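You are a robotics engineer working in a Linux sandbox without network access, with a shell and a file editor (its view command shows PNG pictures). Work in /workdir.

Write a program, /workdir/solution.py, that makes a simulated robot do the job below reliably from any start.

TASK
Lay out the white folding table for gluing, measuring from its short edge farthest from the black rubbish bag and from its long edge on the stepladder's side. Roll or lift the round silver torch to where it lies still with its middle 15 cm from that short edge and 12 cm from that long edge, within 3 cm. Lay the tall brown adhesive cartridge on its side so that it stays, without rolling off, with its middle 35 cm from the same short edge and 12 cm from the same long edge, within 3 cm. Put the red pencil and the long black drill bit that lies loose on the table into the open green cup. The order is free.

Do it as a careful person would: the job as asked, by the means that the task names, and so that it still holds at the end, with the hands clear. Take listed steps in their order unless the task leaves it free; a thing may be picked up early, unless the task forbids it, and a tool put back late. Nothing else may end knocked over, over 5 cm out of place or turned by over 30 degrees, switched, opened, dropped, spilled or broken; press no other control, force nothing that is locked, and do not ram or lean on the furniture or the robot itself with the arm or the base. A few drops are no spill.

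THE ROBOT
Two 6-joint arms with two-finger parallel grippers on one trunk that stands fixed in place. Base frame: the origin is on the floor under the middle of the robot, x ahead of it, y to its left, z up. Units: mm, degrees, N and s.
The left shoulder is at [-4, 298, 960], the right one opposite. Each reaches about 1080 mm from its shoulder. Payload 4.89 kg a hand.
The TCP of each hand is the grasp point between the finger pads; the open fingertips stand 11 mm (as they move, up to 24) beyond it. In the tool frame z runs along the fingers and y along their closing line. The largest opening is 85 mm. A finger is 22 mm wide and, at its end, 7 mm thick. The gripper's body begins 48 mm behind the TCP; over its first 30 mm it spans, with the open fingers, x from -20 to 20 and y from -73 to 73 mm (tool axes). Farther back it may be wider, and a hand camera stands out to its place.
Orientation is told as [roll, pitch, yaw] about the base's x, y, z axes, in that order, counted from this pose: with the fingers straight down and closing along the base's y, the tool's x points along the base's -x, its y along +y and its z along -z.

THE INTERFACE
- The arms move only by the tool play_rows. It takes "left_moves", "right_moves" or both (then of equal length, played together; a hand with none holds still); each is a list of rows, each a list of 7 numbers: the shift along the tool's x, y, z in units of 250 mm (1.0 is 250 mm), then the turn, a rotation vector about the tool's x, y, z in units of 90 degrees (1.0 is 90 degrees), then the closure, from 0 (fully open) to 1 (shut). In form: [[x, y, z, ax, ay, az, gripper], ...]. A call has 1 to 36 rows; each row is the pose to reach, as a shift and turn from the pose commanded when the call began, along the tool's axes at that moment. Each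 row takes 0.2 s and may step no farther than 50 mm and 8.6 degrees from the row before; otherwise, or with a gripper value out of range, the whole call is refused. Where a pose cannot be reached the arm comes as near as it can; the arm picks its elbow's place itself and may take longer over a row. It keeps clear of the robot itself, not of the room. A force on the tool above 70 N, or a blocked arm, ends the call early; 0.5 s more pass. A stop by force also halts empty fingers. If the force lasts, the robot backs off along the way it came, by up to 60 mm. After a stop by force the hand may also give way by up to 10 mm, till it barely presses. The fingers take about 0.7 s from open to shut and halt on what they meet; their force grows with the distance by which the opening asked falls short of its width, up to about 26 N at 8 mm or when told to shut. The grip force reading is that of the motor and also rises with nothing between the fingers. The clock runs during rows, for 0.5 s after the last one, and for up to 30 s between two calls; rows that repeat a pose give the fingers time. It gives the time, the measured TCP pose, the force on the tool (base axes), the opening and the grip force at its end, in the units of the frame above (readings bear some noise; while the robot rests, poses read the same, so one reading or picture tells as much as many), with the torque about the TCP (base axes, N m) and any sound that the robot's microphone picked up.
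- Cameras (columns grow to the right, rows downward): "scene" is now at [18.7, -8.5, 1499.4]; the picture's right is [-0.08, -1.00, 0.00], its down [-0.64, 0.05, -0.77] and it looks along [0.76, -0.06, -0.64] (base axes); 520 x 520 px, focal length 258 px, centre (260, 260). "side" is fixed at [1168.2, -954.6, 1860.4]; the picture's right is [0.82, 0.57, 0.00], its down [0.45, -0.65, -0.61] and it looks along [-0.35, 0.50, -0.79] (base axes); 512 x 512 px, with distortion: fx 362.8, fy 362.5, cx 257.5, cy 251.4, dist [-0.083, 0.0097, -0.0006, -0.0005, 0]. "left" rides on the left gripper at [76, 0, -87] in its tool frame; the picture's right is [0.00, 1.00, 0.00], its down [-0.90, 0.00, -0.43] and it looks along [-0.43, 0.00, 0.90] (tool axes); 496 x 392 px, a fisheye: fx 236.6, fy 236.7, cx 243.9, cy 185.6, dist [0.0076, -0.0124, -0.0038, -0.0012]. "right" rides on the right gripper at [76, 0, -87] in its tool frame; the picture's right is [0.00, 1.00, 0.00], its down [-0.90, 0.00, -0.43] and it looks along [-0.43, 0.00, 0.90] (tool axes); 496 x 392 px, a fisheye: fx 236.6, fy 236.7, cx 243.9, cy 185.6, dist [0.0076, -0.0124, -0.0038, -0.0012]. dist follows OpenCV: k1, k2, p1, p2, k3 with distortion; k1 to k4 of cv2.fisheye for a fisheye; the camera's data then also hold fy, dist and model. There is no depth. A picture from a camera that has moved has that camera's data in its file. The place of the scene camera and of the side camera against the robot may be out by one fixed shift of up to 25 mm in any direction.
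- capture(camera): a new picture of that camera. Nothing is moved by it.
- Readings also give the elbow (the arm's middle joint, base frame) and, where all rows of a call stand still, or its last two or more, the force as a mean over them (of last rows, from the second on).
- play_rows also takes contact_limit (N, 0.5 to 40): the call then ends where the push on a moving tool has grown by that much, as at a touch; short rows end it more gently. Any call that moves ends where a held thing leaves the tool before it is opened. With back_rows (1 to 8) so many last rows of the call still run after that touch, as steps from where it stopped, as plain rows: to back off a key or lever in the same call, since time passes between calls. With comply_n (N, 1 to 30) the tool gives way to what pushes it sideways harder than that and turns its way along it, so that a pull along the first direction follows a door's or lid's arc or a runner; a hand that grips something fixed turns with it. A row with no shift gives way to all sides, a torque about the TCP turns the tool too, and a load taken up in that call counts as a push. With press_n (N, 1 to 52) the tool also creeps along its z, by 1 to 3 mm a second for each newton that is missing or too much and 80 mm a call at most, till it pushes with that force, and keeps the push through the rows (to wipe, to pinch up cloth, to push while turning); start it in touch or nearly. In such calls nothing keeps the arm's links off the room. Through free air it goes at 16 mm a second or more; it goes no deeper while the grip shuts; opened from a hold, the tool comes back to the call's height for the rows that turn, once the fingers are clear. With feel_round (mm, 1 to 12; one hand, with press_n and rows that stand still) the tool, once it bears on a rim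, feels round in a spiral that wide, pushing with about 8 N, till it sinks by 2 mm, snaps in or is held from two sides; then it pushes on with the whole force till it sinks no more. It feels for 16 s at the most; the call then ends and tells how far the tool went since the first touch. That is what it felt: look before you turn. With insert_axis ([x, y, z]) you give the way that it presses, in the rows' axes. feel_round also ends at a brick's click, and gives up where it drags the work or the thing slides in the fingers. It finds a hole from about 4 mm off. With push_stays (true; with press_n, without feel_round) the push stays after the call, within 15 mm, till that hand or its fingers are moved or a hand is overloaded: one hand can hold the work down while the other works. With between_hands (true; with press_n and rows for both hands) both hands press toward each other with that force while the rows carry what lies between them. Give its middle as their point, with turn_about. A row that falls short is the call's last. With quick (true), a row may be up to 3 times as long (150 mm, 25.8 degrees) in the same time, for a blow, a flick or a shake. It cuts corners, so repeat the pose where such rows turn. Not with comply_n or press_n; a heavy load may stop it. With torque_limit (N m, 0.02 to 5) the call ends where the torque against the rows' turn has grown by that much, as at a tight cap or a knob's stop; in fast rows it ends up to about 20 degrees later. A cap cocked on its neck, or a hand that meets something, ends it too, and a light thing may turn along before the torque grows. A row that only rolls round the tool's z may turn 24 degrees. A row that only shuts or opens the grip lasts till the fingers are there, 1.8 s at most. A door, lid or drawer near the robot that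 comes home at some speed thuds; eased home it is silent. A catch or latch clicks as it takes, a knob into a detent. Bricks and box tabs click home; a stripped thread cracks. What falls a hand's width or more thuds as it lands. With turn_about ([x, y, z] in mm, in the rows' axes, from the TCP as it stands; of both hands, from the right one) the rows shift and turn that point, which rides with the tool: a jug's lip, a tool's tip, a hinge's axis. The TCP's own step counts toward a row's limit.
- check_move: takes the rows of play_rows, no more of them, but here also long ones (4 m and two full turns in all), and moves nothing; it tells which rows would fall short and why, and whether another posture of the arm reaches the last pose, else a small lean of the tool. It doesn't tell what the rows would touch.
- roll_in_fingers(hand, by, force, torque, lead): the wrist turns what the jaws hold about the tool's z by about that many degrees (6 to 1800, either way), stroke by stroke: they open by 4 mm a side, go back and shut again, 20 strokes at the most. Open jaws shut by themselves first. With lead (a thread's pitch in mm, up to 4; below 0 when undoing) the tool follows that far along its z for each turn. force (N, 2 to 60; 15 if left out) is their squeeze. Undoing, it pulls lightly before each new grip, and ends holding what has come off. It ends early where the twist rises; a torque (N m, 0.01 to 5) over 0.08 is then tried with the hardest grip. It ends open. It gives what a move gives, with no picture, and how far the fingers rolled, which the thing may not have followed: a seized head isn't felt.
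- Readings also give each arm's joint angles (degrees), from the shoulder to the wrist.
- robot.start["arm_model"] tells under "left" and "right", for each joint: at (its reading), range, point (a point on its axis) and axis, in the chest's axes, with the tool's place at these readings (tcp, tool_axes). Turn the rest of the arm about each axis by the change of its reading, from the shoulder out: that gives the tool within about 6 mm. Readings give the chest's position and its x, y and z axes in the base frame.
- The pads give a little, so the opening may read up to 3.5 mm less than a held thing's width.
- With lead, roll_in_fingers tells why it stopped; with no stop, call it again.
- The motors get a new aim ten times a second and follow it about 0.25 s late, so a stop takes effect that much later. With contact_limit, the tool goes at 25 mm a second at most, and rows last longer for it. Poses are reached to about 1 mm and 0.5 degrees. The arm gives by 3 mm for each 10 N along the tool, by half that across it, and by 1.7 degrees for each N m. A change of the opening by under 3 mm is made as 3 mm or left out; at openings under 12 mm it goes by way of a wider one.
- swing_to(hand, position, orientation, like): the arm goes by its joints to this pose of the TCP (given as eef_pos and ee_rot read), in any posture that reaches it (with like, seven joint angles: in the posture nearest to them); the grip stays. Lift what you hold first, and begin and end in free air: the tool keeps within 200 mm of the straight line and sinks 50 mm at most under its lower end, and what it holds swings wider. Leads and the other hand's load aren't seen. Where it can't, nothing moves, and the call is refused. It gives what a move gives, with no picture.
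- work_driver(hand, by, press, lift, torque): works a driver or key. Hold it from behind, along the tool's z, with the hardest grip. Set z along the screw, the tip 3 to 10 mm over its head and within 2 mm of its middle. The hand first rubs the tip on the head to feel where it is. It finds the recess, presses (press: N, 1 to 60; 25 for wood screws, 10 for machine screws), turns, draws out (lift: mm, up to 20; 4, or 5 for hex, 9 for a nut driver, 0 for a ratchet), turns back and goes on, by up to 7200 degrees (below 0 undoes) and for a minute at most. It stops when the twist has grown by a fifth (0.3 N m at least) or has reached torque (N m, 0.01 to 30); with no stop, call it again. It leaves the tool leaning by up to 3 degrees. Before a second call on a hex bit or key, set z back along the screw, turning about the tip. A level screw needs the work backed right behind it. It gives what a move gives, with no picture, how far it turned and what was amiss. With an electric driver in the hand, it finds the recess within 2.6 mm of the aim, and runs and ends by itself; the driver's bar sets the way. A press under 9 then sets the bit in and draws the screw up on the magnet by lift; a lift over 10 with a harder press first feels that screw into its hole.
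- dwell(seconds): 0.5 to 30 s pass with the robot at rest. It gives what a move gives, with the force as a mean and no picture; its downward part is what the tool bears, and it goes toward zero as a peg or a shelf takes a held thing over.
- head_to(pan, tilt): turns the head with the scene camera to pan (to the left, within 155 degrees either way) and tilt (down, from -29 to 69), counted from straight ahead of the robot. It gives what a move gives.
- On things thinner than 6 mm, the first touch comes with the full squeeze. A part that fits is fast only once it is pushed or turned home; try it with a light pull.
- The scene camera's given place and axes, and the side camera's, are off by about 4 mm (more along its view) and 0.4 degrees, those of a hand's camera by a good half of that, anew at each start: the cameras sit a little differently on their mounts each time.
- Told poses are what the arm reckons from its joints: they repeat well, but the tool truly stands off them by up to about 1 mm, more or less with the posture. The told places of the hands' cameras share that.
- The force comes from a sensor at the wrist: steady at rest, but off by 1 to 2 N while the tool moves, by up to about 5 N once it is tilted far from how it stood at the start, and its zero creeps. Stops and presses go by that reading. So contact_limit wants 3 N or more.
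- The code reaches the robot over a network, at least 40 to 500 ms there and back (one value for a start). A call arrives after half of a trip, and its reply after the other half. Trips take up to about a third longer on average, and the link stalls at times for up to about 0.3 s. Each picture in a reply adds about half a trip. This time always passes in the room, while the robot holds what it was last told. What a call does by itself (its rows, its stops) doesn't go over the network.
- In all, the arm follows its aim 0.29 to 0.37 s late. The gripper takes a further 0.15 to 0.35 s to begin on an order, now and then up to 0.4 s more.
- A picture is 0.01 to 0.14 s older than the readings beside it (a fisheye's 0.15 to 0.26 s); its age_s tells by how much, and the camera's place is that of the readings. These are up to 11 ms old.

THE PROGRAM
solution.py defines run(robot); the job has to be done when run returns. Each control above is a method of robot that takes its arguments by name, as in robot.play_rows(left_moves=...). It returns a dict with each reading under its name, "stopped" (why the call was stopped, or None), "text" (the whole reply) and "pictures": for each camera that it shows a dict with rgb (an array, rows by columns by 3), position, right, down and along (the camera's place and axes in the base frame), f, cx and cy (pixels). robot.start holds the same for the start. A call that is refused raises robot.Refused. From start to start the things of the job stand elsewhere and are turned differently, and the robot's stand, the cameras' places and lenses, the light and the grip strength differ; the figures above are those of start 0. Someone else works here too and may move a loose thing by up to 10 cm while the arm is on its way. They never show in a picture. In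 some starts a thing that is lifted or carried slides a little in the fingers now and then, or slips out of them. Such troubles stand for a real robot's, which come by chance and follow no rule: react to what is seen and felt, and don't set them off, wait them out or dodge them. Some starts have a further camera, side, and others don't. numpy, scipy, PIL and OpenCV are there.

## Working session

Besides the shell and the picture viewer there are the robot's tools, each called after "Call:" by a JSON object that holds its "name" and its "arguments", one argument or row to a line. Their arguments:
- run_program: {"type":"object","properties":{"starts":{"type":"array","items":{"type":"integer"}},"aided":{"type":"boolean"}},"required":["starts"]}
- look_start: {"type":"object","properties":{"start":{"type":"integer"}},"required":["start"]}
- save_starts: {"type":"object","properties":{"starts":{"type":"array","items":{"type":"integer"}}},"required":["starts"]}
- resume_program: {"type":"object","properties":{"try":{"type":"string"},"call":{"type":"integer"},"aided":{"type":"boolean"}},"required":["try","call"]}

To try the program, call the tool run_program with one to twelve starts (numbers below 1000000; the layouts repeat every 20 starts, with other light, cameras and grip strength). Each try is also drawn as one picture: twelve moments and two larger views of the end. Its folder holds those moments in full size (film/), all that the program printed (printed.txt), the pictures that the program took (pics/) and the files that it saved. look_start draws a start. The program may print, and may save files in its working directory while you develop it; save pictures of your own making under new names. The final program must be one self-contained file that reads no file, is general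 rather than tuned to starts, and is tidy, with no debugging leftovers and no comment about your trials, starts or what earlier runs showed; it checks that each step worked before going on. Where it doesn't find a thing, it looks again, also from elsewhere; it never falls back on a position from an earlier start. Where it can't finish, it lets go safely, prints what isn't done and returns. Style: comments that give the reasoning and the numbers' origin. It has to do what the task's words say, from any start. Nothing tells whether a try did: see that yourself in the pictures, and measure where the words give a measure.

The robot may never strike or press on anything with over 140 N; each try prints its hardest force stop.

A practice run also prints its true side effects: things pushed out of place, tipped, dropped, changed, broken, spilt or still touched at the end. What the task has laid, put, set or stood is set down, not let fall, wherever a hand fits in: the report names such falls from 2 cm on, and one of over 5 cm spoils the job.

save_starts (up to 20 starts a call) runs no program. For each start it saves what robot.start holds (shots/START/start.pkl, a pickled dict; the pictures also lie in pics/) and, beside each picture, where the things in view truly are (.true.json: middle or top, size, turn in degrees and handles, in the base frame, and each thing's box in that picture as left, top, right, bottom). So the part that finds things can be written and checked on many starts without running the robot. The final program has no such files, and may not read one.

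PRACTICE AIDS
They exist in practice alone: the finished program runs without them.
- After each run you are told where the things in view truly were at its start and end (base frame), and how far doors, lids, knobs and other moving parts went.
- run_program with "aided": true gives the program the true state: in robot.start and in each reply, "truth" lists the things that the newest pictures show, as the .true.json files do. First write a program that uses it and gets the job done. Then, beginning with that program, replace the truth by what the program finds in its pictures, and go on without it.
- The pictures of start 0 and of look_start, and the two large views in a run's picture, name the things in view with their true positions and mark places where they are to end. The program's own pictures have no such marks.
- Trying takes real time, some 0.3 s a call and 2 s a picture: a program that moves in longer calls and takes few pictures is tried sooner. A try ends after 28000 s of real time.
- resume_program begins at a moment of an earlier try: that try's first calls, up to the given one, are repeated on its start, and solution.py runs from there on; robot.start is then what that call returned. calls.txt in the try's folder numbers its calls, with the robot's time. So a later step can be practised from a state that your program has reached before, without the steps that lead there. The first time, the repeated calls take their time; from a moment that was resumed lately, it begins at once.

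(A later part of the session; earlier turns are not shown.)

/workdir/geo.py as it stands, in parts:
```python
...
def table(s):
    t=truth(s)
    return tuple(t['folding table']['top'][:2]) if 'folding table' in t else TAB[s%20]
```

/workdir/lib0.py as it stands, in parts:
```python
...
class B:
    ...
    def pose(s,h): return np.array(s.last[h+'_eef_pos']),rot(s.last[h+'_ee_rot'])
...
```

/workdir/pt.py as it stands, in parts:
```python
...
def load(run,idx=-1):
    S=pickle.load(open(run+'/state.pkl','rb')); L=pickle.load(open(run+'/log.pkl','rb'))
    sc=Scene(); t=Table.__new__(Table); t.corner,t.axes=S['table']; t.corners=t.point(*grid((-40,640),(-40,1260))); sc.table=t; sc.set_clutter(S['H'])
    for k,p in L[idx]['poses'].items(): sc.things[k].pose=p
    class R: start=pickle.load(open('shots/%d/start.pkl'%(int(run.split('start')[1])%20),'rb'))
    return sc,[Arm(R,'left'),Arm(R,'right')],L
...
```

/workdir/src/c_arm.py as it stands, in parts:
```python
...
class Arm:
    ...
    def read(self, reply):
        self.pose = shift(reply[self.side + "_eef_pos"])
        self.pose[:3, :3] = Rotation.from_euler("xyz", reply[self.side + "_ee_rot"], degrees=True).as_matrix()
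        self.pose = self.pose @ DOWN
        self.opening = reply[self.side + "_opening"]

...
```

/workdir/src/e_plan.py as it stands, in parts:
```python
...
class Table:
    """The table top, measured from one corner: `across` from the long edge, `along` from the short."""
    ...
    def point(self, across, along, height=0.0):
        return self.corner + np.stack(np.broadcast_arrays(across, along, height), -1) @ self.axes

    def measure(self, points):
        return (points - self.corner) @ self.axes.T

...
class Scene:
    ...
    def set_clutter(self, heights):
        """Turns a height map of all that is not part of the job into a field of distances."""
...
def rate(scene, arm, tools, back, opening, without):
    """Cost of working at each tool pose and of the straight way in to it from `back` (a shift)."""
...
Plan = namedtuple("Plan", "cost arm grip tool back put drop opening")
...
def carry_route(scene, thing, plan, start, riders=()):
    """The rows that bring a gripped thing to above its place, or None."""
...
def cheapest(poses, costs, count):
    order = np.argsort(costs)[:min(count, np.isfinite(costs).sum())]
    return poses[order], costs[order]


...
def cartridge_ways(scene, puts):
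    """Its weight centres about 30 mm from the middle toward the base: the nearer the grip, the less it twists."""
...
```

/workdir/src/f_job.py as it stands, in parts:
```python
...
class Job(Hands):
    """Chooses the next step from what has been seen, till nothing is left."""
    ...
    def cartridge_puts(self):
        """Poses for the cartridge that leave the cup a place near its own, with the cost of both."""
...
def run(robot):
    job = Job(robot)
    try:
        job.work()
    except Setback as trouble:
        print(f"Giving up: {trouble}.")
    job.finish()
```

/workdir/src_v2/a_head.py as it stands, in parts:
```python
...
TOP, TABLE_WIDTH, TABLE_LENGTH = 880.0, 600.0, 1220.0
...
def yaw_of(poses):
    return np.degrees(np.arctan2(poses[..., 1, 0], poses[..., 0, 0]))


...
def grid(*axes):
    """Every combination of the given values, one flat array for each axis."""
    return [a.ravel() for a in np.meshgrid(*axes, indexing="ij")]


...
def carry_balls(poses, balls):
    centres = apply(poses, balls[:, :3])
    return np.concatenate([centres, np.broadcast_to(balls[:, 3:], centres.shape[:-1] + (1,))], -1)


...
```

View /workdir/runs/020_start54/film.png

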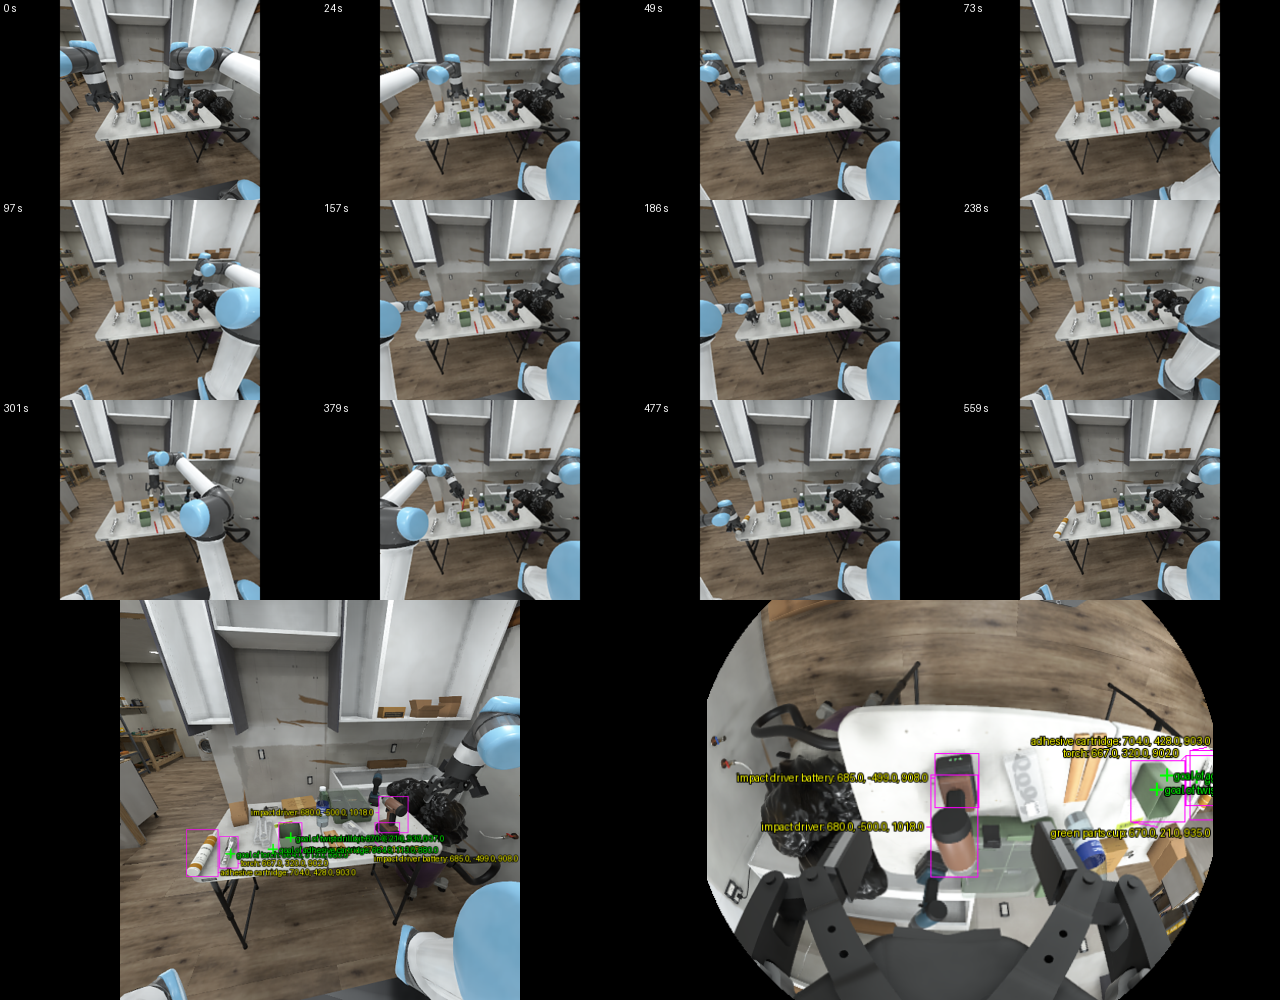

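```bash
cd /workdir && cat > pj.py <<'E'
# offline Job from a run's state
import pickle,sys,time,numpy as np,cv2
G={}
exec(''.join(open(f'/workdir/src/{f}.py').read() for f in ('a_head','b_things','c_arm','d_view','d_find','e_clutter','e_plan','f_job')),G); globals().update(G)
def job(run,idx=-1):
    S=pickle.load(open(run+'/state.pkl','rb')); L=pickle.load(open(run+'/log.pkl','rb'))
    class R: start=pickle.load(open('shots/%d/start.pkl'%(int(run.split('start')[1])%20),'rb'))
    j=Job(R); sc=j.scene; t=Table.__new__(Table); t.corner,t.axes=S['table']; t.corners=t.point(*grid((-40,640),(-40,1260))); sc.table=t; sc.set_clutter(S['H'])
    for k,p in L[idx]['poses'].items(): sc.things[k].pose=p
    j.cup_home=S['poses']['cup']
    for s in (j.pencil,j.bit):
        if s.pose is None or s.pose[2,3]>TOP+20: j.in_cup.add(s)
    return j,L,S
def plot(j,S,extra=(),f='v/a.png'):
    H=S['H']; im=cv2.applyColorMap(np.uint8(np.clip(H*4,0,255)),cv2.COLORMAP_BONE); im=cv2.resize(im,None,fx=4,fy=4,interpolation=0)
    def dr(b,c):
        for q,r in zip(j.scene.table.measure(b[:,:3]),b[:,3]): cv2.circle(im,(int(q[1]+62),int(q[0]+62)),int(r),c,1)
    cv2.rectangle(im,(62,62),(1282,662),(0,255,255))
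    for t in j.scene.things.values():
        if t.pose is not None: dr(carry_balls(t.pose,t.balls),(0,200,0))
    for b in extra: dr(b,(0,0,255))
    cv2.imwrite(f,im[::-1][250:,:900])
E
python - <<'E'
from pj import *
j,L,S=job('runs/020_start54'); poses,costs=j.cartridge_puts(); p,c=cheapest(poses,costs,60); print(len(poses),np.unique(yaw_of(p).round()),c[[0,-1]].round())
w=cartridge_ways(j.scene,(poses,costs))[0]
for arm in j.arms:
  for g in range(len(w.grips[0])):
    t=w.picks[0]@w.grips[0][g]; c1,a1=rate(j.scene,arm,t,np.tile(90*Z,(3,1)),66.5,(j.cartridge,)); c2,a2=rate(j.scene,arm,w.puts[0]@w.grips[0][g],70*Z,58.5,(j.cartridge,))
    if np.isfinite(c1.min()+c2.min()):
        pl=Plan(0,arm,w.grips[0][g],t[np.argmin(c1)],90*Z,w.puts[0][np.argmin(c2)],40,66)
        print(arm.side,g,'%.0f %.0f'%(c1.min(),c2.min()),a1[np.argmin(c1)].round(),a2[np.argmin(c2)].round(),carry_route(j.scene,j.cartridge,pl,pl.tool) is not None)
E
sed -n 350,420p runs/020_start43/log.txt | grep -v "capture\|recheck\|moved [hc][ie][nd][ga][er] [mps]\|moved cam\|look_round" | cut -c1-130 | head -50
```

```text
HANDLE cartridge left cost 268
   #234 448.8 left 19r [848.7, -0.7, 1033.4] [-0.6, -65.1, -89.4] F [0.4, 1.9, 1.3] o 66.9   
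  glance cartridge r 1.00 s 1.00 d 3 0 at [ 849. -104. 1022.] yaw 0 ERR -1 -3 0
   #236 452.3 left 5r [849.7, -50.7, 1011.6] [0.6, -64.7, -90.5] F [-0.5, 3.0, 1.9] o 66.9 5  
  glance cartridge r 1.03 s 0.51 d 0 0 at [ 849. -101. 1022.] yaw 0 ERR -1 -0 0
   #238 455.6 left 5r [848.6, -93.3, 991.3] [0.1, -65.2, -90.1] F [-0.2, 2.0, 1.7] o 66.9 5  
  glance cartridge r 0.19 s 0.07 d 0 0 at [ 849. -101. 1022.] yaw 0 ERR -1 -0 0
   #240 457.9 left 3r [848.8, -93.2, 991.6] [0.0, -65.2, -90.0] F [0.4, 2.1, 1.6] o 46.4   
   #241 462.5 left 8r [858.0, -7.0, 1070.0] [0.0, -65.1, -90.0] F [-0.1, 2.0, -2.4] o 46.4   
      moved cartridge [850.0, -101.0, 1022.0] -> [858.0, -15.0, 1101.0] -165.0 0
DROP cartridge row 8 of 38 height 67
   #242 464.3 left 3r [858.2, -7.1, 1069.9] [0.0, -65.1, -90.0] F [-0.2, 2.4, 1.3] o 61.2   
      moved cartridge [858.0, -15.0, 1101.0] -> [858.0, -13.0, 1023.0] -166.0 1
   #243 466.2 left 3r [858.0, -7.0, 1070.0] [0.1, -65.2, -90.1] F [-0.3, 2.5, 1.5] o 46.4   
  inhand cartridge [-78.  -0.   0.] o 46.4 tilt 0 vs 0
   #244 467.4 left 2r [858.0, -7.0, 1070.0] [0.1, -65.2, -90.1] F [-0.3, 2.5, 1.5] o 46.4   
  inhand cartridge [-78.  -0.   0.] o 46.4 tilt 0 vs 0
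   #245 469.9 left 8r [847.9, -94.2, 1007.5] [0.1, -64.8, -90.1] F [-0.3, 1.7, 0.8] o 46.4   
      moved cartridge [858.0, -13.0, 1023.0] -> [848.0, -80.0, 989.0] -170.0 50
      moved hinge leaflet [820.0, 5.0, 880.0] -> [814.0, 43.0, 892.0] None None
  inhand cartridge [-50.   0.  22.] o 46.4 tilt 50 vs 0
   #246 471.3 left 2r [849.1, -93.2, 999.0] [-0.5, -65.1, -89.5] F [0.4, 1.0, 3.1] o 46.4 5  
      moved cartridge [848.0, -80.0, 989.0] -> [849.0, -78.0, 983.0] -171.0 54
      moved hinge leaflet [814.0, 43.0, 892.0] -> [814.0, 47.0, 893.0] None None
  inhand cartridge [-47.  -0.  23.] o 46.4 tilt 54 vs 0
   #247 473.5 left 7r [848.9, -93.2, 988.1] [-0.6, -65.2, -89.5] F [0.2, 1.8, 2.3] o 46.4 3  
      moved cartridge [849.0, -78.0, 983.0] -> [849.0, -76.0, 975.0] -172.0 58
      moved lid [830.0, -215.0, 1120.0] -> [826.0, -221.0, 1121.0] -115.0 2
  inhand cartridge [-44.   0.  25.] o 46.4 tilt 58 vs 0
   #248 475.4 left 3r [848.8, -93.2, 987.9] [0.3, -65.6, -90.2] F [-0.1, 2.5, 1.1] o 66.9   
      moved cartridge [849.0, -76.0, 975.0] -> [860.0, -88.0, 904.0] -173.0 90
      moved hinge leaflet [814.0, 47.0, 893.0] -> [810.0, 59.0, 897.0] None None
      moved lid [826.0, -221.0, 1121.0] -> [830.0, -216.0, 1120.0] -115.0 0
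   #249 477.8 left 8r [849.6, -2.2, 1030.4] [0.4, -65.6, -90.2] F [-0.1, 2.6, 1.2] o 66.9   
Trying again: the cartridge met something on its way.
   #250 483.3 left 23r [457.1, 504.9, 1236.3] [-0.3, -15.1, -0.1] F [-0.1, -0.2, -2.0] o 85.1   
   #251 487.1 right 15r [706.3, -150.1, 1219.8] [0.0, -19.8, 29.8] F [-1.2, -1.0, -0.3] o 84.7   
   #253 489.7 right 7r [800.6, -100.6, 1220.1] [0.1, -20.1, 0.3] F [-0.4, -0.3, -0.8] o 84.7   
   #255 492.2 right 7r [721.0, -1.3, 1220.1] [0.1, -19.9, -0.1] F [-0.4, -0.5, -0.5] o 84.7   
  locate cartridge 3 q 0.81  at [856. -91. 904.] yaw -84 ERR -4 -3 -1
  plan cartridge left cost 291 grip [-30.  -0.   9.] [ 0.  0. -1.] toolz [ 0.26  0.03 -0.97] put [120. 366.  24.] [ 0.91 -0.42  0.
  plan cartridge left cost 290 grip [-30.  -0.   9.] [ 0.  0. -1.] toolz [ 0.26  0.03 -0.97] put [120. 366.  24.] [ 0.91 -0.42  0.
HANDLE cartridge left cost 291
   #257 502.4 right 19r [455.4, -503.4, 1236.0] [0.1, -15.0, 0.1] F [-0.5, 0.1, -0.3] o 84.7   
   #258 508.1 left 24r [849.8, -60.0, 997.3] [14.8, 0.2, -83.4] F [0.2, 0.2, -1.1] o 66.5   
  glance cartridge r 0.92 s 1.00 d 4 1 at [860. -89. 904.] yaw -83 ERR -0 -1 0
   #260 511.1 left 4r [854.0, -58.3, 957.5] [14.8, 0.1, -82.9] F [-0.2, -0.3, -1.1] o 66.5 5  
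  glance cartridge r 0.84 s 0.95 d 4 0 at [859. -88. 904.] yaw -83 ERR -1 0 -0
   #262 514.3 left 5r [853.4, -58.7, 911.8] [15.3, 0.0, -82.9] F [-0.2, 0.0, -1.3] o 66.5 5  
  glance cartridge r 0.74 s 0.50 d 0 0 at [856. -91. 904.] yaw -84 ERR -4 -3 -1Traceback (most recent call last):
  File "<stdin>", line 2, in <module>
IndexError: index 0 is out of bounds for axis 0 with size 0
```

```bash
cd /workdir && ls && wc -l src/*.py && cat src/f_job.py
```

```text
agg.py
b.sh
bag.py
cf.py
data.py
dbg.py
dm.py
draw.py
ed.py
exp.py
exp_short.py
exp_slip.py
fake.py
feas.py
fs.sh
geo.py
gl.py
gp.py
gp2.py
gt.py
ic.py
ic2.py
ic3.py
lg.py
lib0.py
mem.py
mh.py
ml.py
mont.py
pics
pj.py
pm.py
pt.py
qt.py
runs
shots
sl.sh
solution.py
src
src_v1
src_v2
st1.py
st2.py
st3.py
st4.py
start0
summ.py
t.py
tb.sh
tc.py
tq.py
v
vb.py
vt1.py
vt2.py
vt3.py
   95 src/a_head.py
   89 src/b_things.py
  171 src/c_arm.py
  269 src/d_find.py
   82 src/d_view.py
   70 src/e_clutter.py
  355 src/e_plan.py
  490 src/f_job.py
  110 src/z_aided.py
   77 src/z_dev.py
   14 src/z_inject.py
 1822 total
# ---------------------------------------------------------------------------------- the job

class NoRoom(Setback):
    """No clear way was found; nothing is held and nothing has changed on the table."""


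class Watch:
    """Moves empty hands about and keeps the scene up to date with their cameras."""
    # Rows of camera places along the table, as (from the long edge, pitch): a first set, and one for a second
    # look. At 400 mm over the table the fingers pass 35 mm over the standing cartridge.
    SWEEPS, EYE_HEIGHT = (((-40, 10), (90, 15)), ((-110, 15), (30, 20))), 400

    def __init__(self, robot):
        self.robot = robot
        self.arms = [Arm(robot, "left"), Arm(robot, "right")]
        self.scene = Scene()
        self.torch, self.cartridge, self.pencil, self.bit, self.cup = self.scene.things.values()
        self.in_cup = set()
        self.cup_home = None
        self.doubts = {}   # things that have to be looked for, with the place to begin at
        self.missed = {}   # where a close look last failed to show each thing

    @staticmethod
    def rest_pose(arm):
        """Before the arm's own shoulder and short of the table, which its camera overlooks from there."""
        return view_pose(np.array([360, 1.2 * arm.points[0, 1], TOP + 420]), 15)

    def fly(self, arm, goal, opening=85):
        if gap(arm.pose, goal)[0] < 3 and gap(arm.pose, goal)[1] < 2 and opening == arm.asked:
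            return
        route = find_route(self.scene, arm, arm.pose, goal, max(opening, arm.asked))
        if route is None:
            self.scene.mishaps.append(goal)
            raise NoRoom(f"no clear way for the {arm.side} hand")
        arm.asked = opening
        if arm.play(route) or gap(arm.pose, goal)[0] > 5:
            self.scene.mishaps.append(goal)
            raise Setback(f"the {arm.side} hand did not get to where it was sent")

    def travel(self, arm, goal, opening=85):
        """Brings an empty hand to a pose, once the other hand is out of the way."""
        for other in self.arms:
            if other is not arm:
                self.fly(other, self.rest_pose(other))
        self.fly(arm, goal, opening)

    def look(self, arm):
        return View(self.robot.capture(camera=arm.side)["pictures"][arm.side], arm.pose, arm.opening)

    def stations(self, arm, across, pitch):
        """A row of poses for pictures, 60 mm apart, over the arm's half of the table and a little more."""
        table = self.scene.table
        eyes = table.point(across, np.arange(10, TABLE_LENGTH, 60), self.EYE_HEIGHT)
        outward = (eyes - table.point(across, TABLE_LENGTH / 2))[:, 1] * np.sign(arm.points[0, 1])
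        poses = view_pose(eyes[np.argsort(-outward)[:np.sum(outward > -70)]], pitch)
        return poses[arm.solve(poses)[1] > 0]

    def sweep(self, rows):
        """Pictures of the whole table, row by row, in and out again."""
        taken = []
        for arm, (i, row) in itertools.product(self.arms, enumerate(rows)):
            taken.append([])
            for pose in self.stations(arm, *row)[::(-1) ** i]:
                if not taken[-1]:
                    self.travel(arm, pose)
                elif arm.line(pose, 35):
                    raise Setback(f"the {arm.side} hand was stopped over the table")
                taken[-1].append(self.look(arm))
        return taken

    def look_round(self, point):
        """Three pictures of a place, as high as the survey's: aslant from either side, and from right above.

        A high place is looked at from farther off, since a standing thing is known by its side.
        """
        short, pitch, yaw = grid((0, 40, 80, 120), (-25, -10, 5, 20), np.arange(0, 360, 30))
        offers = []
        for arm in self.arms:
            total, chosen = 0, [arm.pose]
            for offset in ((-90, -100, 0), (-10, 0, 0), (-90, 100, 0)):
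                poses = view_pose(point + offset - (short[:, None] + point[2] - TOP) * X, pitch, yaw)
                poses[:, 2, 3] = TOP + self.EYE_HEIGHT - 60
                sight = unit(point - apply(poses, CAMERA[None])[:, 0])
                askew = np.degrees(np.arccos(np.sum(sight * (poses[:, :3, :3] @ GAZE), -1).clip(-1, 1)))
                angles, slack = arm.solve(poses)
                swing = np.abs(angles - arm.solve(chosen[-1][None])[0]).max(-1)
                costs = np.where(slack > 0, short + 4 * np.maximum(askew - 15, 0) + swing / 2, np.inf)
                total += costs.min()
                chosen.append(poses[np.argmin(costs)])
            offers.append((total + gap(arm.pose, chosen[1])[0] / 5, arm, chosen[1:]))
        total, arm, poses = min(offers, key=lambda offer: offer[0])
        views = []
        for pose in poses if np.isfinite(total) else ():
            self.travel(arm, pose)
            views.append(self.look(arm))
        return views

    def survey(self):
        """Finds the table, the things of the job and the clutter."""
        views = []
        for ahead in (0, 100):   # the hands begin above all that is on the table, and stay there
            for arm in self.arms:
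                arm.line(shift(X * ahead) @ self.rest_pose(arm), 35)
                views.append(self.look(arm))
            middle = locate_table(views)
            if middle is not None:
                break
        else:
            raise Setback("the table was not found")
        end = end_away_from_bag(middle, views)
        self.scene.table = Table(middle, end)
        rows = self.sweep(self.SWEEPS[0])
        views = sum(rows, [])
        # The edges are rounded, so they are measured from straight above, and lastly only the two that count.
        front = [view for view in views if self.scene.table.measure(view.eye)[0] < 0]
        for marks in (table_marks, partial(table_marks, ends=(end,))):
            middle = refine(marks, middle, front)
        self.scene.table = Table(middle, end)
        for thing in self.scene.things.values():
            thing.pose = locate(thing, views, self.scene.table.corners)
        missing = [thing for thing in self.scene.things.values() if thing.pose is None]
        if missing:
            views += sum(self.sweep(self.SWEEPS[1]), [])
        for thing in missing:
            thing.pose = locate(thing, views, self.scene.table.corners, leniency=0.8)
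        self.scene.set_clutter(clutter_heights(self.scene, rows))
        self.cup_home = self.cup.pose

    def doubt(self, thing, point=None):
        """Notes that a thing has to be looked for, and with the cup a pencil that stands out of it."""
        self.doubts[thing] = thing.pose[:3, 3] if point is None else point
        if thing is self.cup and self.pencil in self.in_cup:
            self.doubts[self.pencil] = self.doubts[thing]

    def look_again(self):
        """Finds the things that are in doubt, and checks their neighbours in the same pictures."""
        found = set()
        while self.doubts:
            point = self.doubts.get(self.cup, next(iter(self.doubts.values())))
            views = self.look_round(point)
            for thing in (self.cup, self.torch, self.cartridge, self.pencil, self.bit):
                if thing in self.doubts:
                    if np.linalg.norm((self.doubts[thing] - point)[:2]) < 80:
                        self.find(thing, views, point)
                        del self.doubts[thing]
                        found.add(thing)
                elif thing.pose is not None and thing not in found | self.in_cup and gap(thing.pose, shift(point))[0] < 250:
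                    pose = recheck(thing, views)
                    if pose is None or gap(pose, thing.pose)[0] > 10:
                        self.doubt(thing)

    def find(self, thing, views, point):
        """Looks for a thing in pictures of a place, then over the whole table, then from elsewhere."""
        if views and self.spot(thing, views, [point - 180, point + 180], 1.0):
            return
        if thing is self.bit and thing in self.in_cup:
            return   # it was let go inside, it doesn't lie outside, and it is hard to see in the cup's shade
        for rows, leniency in zip(self.SWEEPS, (1.0, 0.8)):
            views = views + sum(self.sweep(rows), [])
            if self.spot(thing, views, self.scene.table.corners, leniency):
                return
        print(f"The {thing.name} is nowhere to be seen.")
        thing.pose = None
        self.in_cup.discard(thing)

    def spot(self, thing, views, corners, leniency):
        """Notes where the views show a thing. Returns whether they do."""
        if thing in (self.pencil, self.bit) and self.cup.pose is not None:
            pose = locate_in_cup(thing, self.cup, views)
            if pose is not None:
                self.in_cup.add(thing)
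                thing.pose = pose if thing is self.pencil else None   # the bit lies too deep to be in the way
                return True
        pose = locate(thing, views, corners, leniency, self.scene.clutter_distance)
        if pose is None:
            return False
        if thing is self.cup and thing.pose is not None:
            # Its four sides look alike. If it is far from where it was left, someone else wants it there.
            pose = pose @ turn(Z, 90 * np.round((yaw_of(thing.pose) - yaw_of(pose)) / 90))
            if gap(pose, thing.pose)[0] > 30:
                self.cup_home = pose @ np.linalg.inv(thing.pose) @ self.cup_home
        thing.pose = pose
        self.in_cup.discard(thing)
        return True

    def glance(self, arm, thing, within=16):
        """Checks from close by that a thing is still about where it was noted. Returns its small offset."""
        pose = recheck(thing, [self.look(arm)])
        if pose is not None and gap(pose, thing.pose)[0] < within and gap(pose, thing.pose)[1] < 10:
            return pose @ np.linalg.inv(thing.pose)
        if thing in self.missed and gap(self.missed[thing], thing.pose)[0] < 8:
            return np.eye(4)   # it has since been seen right there from above, so it is the close view that misleads
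        self.missed[thing] = thing.pose
        self.doubt(thing)
        raise Setback(f"the {thing.name} is not where it was")

    def place_cup(self, pose):
        """Notes the cup at a new place, with what is in it."""
        for stick in self.in_cup:
            if stick.pose is not None:
                stick.pose = pose @ np.linalg.inv(self.cup.pose) @ stick.pose
        self.cup.pose = pose


class Hands(Watch):
    """Picks things up and sets them down."""

    def riders(self, thing):
        return self.in_cup if thing is self.cup else ()

    def plan(self, thing, ways, without=()):
        return plan_handling(self.scene, self.arms, thing, ways, without, self.riders(thing))

    def handle(self, thing, plan, into_cup=False):
        """Picks a thing up, carries it and sets it down. If it can't be set down there, it is put back."""
        if plan is None:
            raise NoRoom(f"no clear way to handle the {thing.name}")
        arm = plan.arm
        self.travel(arm, shift(plan.back) @ plan.tool, plan.opening)
        self.pick_up(thing, plan)
        trail = [arm.pose]
        try:
            route = carry_route(self.scene, thing, plan, arm.pose, self.riders(thing))
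            if route is None:
                raise Setback(f"no clear way to carry the {thing.name}")
            trail += list(route)
            if self.carry(thing, plan, arm.play, route):
                raise Setback(f"the {thing.name} met something on its way")
            if into_cup:
                self.stand_in_cup(thing, plan)
            elif self.lower(thing, plan, plan.put @ plan.grip) > 12:
                raise Setback(f"the {thing.name} met something before it was down")
        except Setback:
            if arm.holding:
                self.scene.mishaps += [plan.tool, plan.put @ plan.grip]
                self.put_back(thing, plan, trail)
            raise
        self.let_go(thing, plan, release_opening(thing), Z * max(plan.drop, 70))
        if into_cup:
            thing.pose = None
            self.in_cup.add(thing)
            self.doubt(self.cup)

    def pick_up(self, thing, plan):
        """Goes in by stages, with a look at the thing at each, and closes the fingers on it."""
        arm, tool = plan.arm, plan.tool
        try:
            for share in (0.5, 0.0):
                tool = self.glance(arm, thing) @ plan.tool
                stage = shift(plan.back * share) @ tool
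                if arm.line(stage, 15, contact_limit=5) and gap(arm.pose, stage)[0] > 3:
                    self.scene.mishaps.append(plan.tool)
                    raise Setback(f"the fingers met something on the way to the {thing.name}")
            self.glance(arm, thing, within=25)   # from here it is seen nearly end on, which hides its length
            arm.grip(0)
            if abs(arm.opening - thing.thickness) > 1.5 + thing.thickness / 8:
                arm.grip(plan.opening)
                self.scene.mishaps.append(plan.tool)
                raise Setback(f"the fingers did not close on the {thing.name}")
        except Setback:
            self.doubt(thing)
            arm.line(shift(plan.back) @ tool, 20)
            raise

    def carry(self, thing, plan, move, *path, **options):
        """Makes a move with a thing in the hand and checks that it is still there. Returns whether it was stopped."""
        stopped = move(*path, **options)
        if not plan.arm.holding:
            below = (plan.arm.pose @ np.linalg.inv(plan.grip))[:3, 3] * (1, 1, 0) + Z * TOP
            if thing is self.cup:
                self.place_cup(upright(*below, yaw_of(plan.arm.pose @ np.linalg.inv(plan.grip))))
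            else:
                thing.pose = None
            self.doubt(thing, below)
            plan.arm.line(shift(Z * 50) @ plan.arm.pose, 20, contact_limit=5)
            raise Setback(f"the {thing.name} slipped out of the fingers")
        return stopped

    def lower(self, thing, plan, goal, beyond=4):
        """Goes down till the thing bears on something, gently at the end. Returns how far above the goal that was."""
        self.carry(thing, plan, plan.arm.line, shift(Z * 8) @ goal, 15, contact_limit=5)
        self.carry(thing, plan, plan.arm.line, shift(-Z * beyond) @ goal, 2, contact_limit=3)
        return plan.arm.pose[2, 3] - goal[2, 3]

    def stand_in_cup(self, stick, plan):
        arm = plan.arm
        goal = self.glance(arm, self.cup) @ plan.put @ plan.grip
        self.carry(stick, plan, arm.line, shift(Z * plan.drop) @ goal, 15)
        # It may come down on the fittings in the cup, or on the other stick, up to 35 mm over the floor.
        if self.lower(stick, plan, goal, beyond=0) > 38:
            raise Setback(f"the {stick.name} met something before it was in the cup")
        self.glance(arm, self.cup)

    def put_back(self, thing, plan, trail):
        """Takes a held thing back along the way it came and sets it down where it was."""
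        arm = plan.arm
        # Straight up from a failed way down; from anywhere else to the nearest row.
        above = np.linalg.norm((trail[-1] - arm.pose)[:2, 3]) < 15
        row = len(trail) - 1 if above else np.argmin([gap(arm.pose, pose)[0] for pose in trail])
        self.carry(thing, plan, arm.line, trail[row], 15)
        self.carry(thing, plan, arm.play, trail[row:0:-1])
        self.lower(thing, plan, trail[0])
        self.let_go(thing, plan, plan.opening, plan.back)

    def let_go(self, thing, plan, opening, back):
        arm = plan.arm
        pose = arm.pose @ np.linalg.inv(plan.grip)
        if thing is self.cup:
            self.place_cup(pose)
        else:
            thing.pose = pose
        self.doubt(thing)
        arm.grip(opening)
        arm.line(shift(back) @ arm.pose, 15)


class Job(Hands):
    """Chooses the next step from what has been seen, till nothing is left."""

    def __init__(self, robot):
        super().__init__(robot)
        self.laid = set()     # set down on purpose; what only fell near its goal is laid again
        self.set_aside = []

    def lay(self, rod, plan):
        self.laid.discard(rod)
        self.handle(rod, plan)
        self.laid.add(rod)

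    def lay_torch(self, patient):
        self.lay(self.torch, self.plan(self.torch, torch_ways(self.scene)))

    def put_in_cup(self, stick, patient):
        def make_plan(without=()):
            return self.plan(stick, stick_ways(self.scene, stick), without)

        # The bit vanishes in the cup while the pencil stands out, so the bit goes first,
        # unless the pencil lies where the cartridge may come to lie against it.
        if patient and stick is self.pencil and self.bit not in self.in_cup:
            if stick.distance(self.scene.table.point(*GOALS["cartridge"])) > self.cartridge.ends[1] + 50:
                raise NoRoom("the pencil can wait")
        plan = make_plan()
        if patient and cost_of(plan) > CROWDED:
            to_go = [rod for rod in (self.torch, self.cartridge, self.pencil, self.bit) if not self.is_done(rod)]
            if cost_of(make_plan(to_go)) < cost_of(plan) - CROWDED / 3:
                raise NoRoom(f"the {stick.name} will have more room later")
        if not self.clear_cup_away(stick, plan, make_plan):
            self.handle(stick, plan, into_cup=True)

    def cartridge_puts(self):
        """Poses for the cartridge that leave the cup a place near its own, with the cost of both."""
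        loose = (self.cup, self.cartridge, *self.in_cup)
        poses, costs = cheapest(*usable(self.scene, self.cartridge, *goal_poses(self.scene, self.cartridge), loose, 0.0), 1500)
        balls = carry_balls(poses, self.cartridge.balls)
        best = np.full(len(poses), np.inf)
        for end, end_cost in zip(*cup_end_poses(self.scene, self.cup_home, loose)):
            local = (balls[..., :3] - end[:3, 3]) @ end[:3, :3]
            clear = (self.cup.outside(local) - balls[..., 3]).min(-1)
            best = np.minimum(best, end_cost + crowding(clear, -4.0))
        return poses[np.isfinite(best)], (costs + best)[np.isfinite(best)]

    def lay_cartridge(self, patient):
        def make_plan(without=()):
            poses, costs = self.cartridge_puts()
            if not without:
                balls = carry_balls(shift(Z * np.array([[[0]], [[40]]])) @ poses, self.cartridge.balls)
                clear = (self.cup.distance(balls[..., :3]) - balls[..., 3]).min((0, 2))
                costs = np.where(costs < costs.min(initial=np.inf) + 40, costs + crowding(clear, 6.0) / 2, np.inf)
            return self.plan(self.cartridge, cartridge_ways(self.scene, (poses, costs)), without)

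        plan = make_plan()
        if not self.clear_cup_away(self.cartridge, plan, make_plan):
            self.lay(self.cartridge, plan)

    def clear_cup_away(self, thing, plan, make_plan):
        """Moves the cup aside if that makes a plan enough better to be worth it. Returns whether it did."""
        best, best_cost = None, cost_of(plan) - CROWDED
        free = make_plan((self.cup, *self.in_cup)) if best_cost > 0 else None
        if cost_of(free) >= best_cost:
            return False
        poses, costs = self.cup_parking(thing, free)
        here = self.cup.pose
        for _ in range(6):
            if costs.min(initial=np.inf) / 2 + free.cost >= best_cost:
                break
            pose, cost = poses[np.argmin(costs)], costs.min()
            costs = np.where(np.linalg.norm(poses[:, :3, 3] - pose[:3, 3], axis=1) < 25, np.inf, costs)
            move = self.plan(self.cup, cup_ways(self.scene, (pose[None], np.array([cost]))))
            if cost_of(move) / 2 + free.cost < best_cost:
                self.place_cup(pose)
                cost = move.cost / 2 + cost_of(make_plan())
                self.place_cup(here)
                if cost < best_cost:
                    best, best_cost = move, cost
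        if best is not None:
            self.handle(self.cup, best)
        return best is not None

    def cup_parking(self, thing, plan):
        """Places for the cup that leave room to set the cartridge down, or to pick a stick up."""
        tool = plan.put @ plan.grip if thing is self.cartridge else plan.tool
        tools = shift(Z * np.array([[0], [30], [60]])) @ tool
        swept = np.concatenate([carry_balls(tools, hand_balls(plan.opening)),
                                carry_balls(tools, cargo_of(thing, plan.grip))], 1).reshape(-1, 4)
        poses, distance, angle, footing = cup_poses(self.scene, self.cup_home, 160, (-15, 0, 15), 8.0)
        clear = np.array([(self.cup.distance(swept[:, :3], pose) - swept[:, 3]).min() for pose in poses])
        # Within its allowed shift it need not be brought back afterwards.
        costs = crowding(clear, 6.0) + distance / 5 + angle / 3 + footing + 40 * (distance > CUP_SHIFT)
        return usable(self.scene, self.cup, poses, costs, self.in_cup, 4.0)

    def lay_aside(self, rod):
        self.handle(rod, self.plan(rod, aside_ways(self.scene, rod)))
        self.set_aside.append(rod)

    def return_cup(self):
        puts = cup_end_poses(self.scene, self.cup_home, (self.cup, *self.in_cup))
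        self.handle(self.cup, self.plan(self.cup, cup_ways(self.scene, puts)))

    def is_done(self, thing):
        if thing in (self.pencil, self.bit):
            return thing in self.in_cup
        if thing.pose is None:
            return False
        if thing is self.cup:
            moved, turned = gap(thing.pose, self.cup_home)
            return moved < CUP_SHIFT + 4 and turned < CUP_TURN + 4
        miss = np.linalg.norm(self.scene.table.measure(thing.pose[:3, 3])[:2] - GOALS[thing.name])
        return thing in self.laid and not thing.standing and miss < GOAL_CHECK

    def next_step(self):
        """Does the first step that there is room for. Returns whether there was one.

        Roomy steps come first, since each makes room for the others; then tight ones; then a
        thing that can't be brought to its goal in one grip is laid aside; last the cup goes back.
        """
        steps = {self.torch: self.lay_torch}
        if self.cup.pose is not None:
            steps.update({stick: partial(self.put_in_cup, stick) for stick in (self.bit, self.pencil)})
            steps[self.cartridge] = self.lay_cartridge
        rods = [rod for rod in steps if rod.pose is not None and not self.is_done(rod)]
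        options = [partial(steps[rod], patient) for patient in (True, False) for rod in rods]
        options += [partial(self.lay_aside, rod) for rod in rods if self.set_aside.count(rod) < 2]
        if self.cup.pose is not None and not self.is_done(self.cup):
            options.append(self.return_cup)
        for option in options:
            try:
                option()
                return True
            except NoRoom:
                continue
        return False

    def work(self):
        self.survey()
        checked = False
        for _ in range(30):   # four steps do it, or six with the cup; the rest is for setbacks
            try:
                self.look_again()
                if self.next_step():
                    checked = False
                elif checked:
                    return
                else:   # what was laid earlier may have rolled or been moved since
                    checked = True
                    for thing in (self.torch, self.cartridge, self.cup):
                        if thing.pose is not None:
                            self.doubt(thing)
            except Setback as trouble:
                checked = False
                print(f"Trying again: {trouble}.")

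    def finish(self):
        """Takes the hands away and tells what is left undone."""
        for arm in self.arms:
            try:
                if self.scene.table is not None:
                    self.fly(arm, self.rest_pose(arm))
            except Setback as trouble:
                print(f"At the end: {trouble}.")
        left = [thing.name for thing in self.scene.things.values() if not self.is_done(thing)]
        print(f"Not in place: {', '.join(left)}." if left else "The table is laid out.")


def run(robot):
    job = Job(robot)
    try:
        job.work()
    except Setback as trouble:
        print(f"Giving up: {trouble}.")
    job.finish()
```

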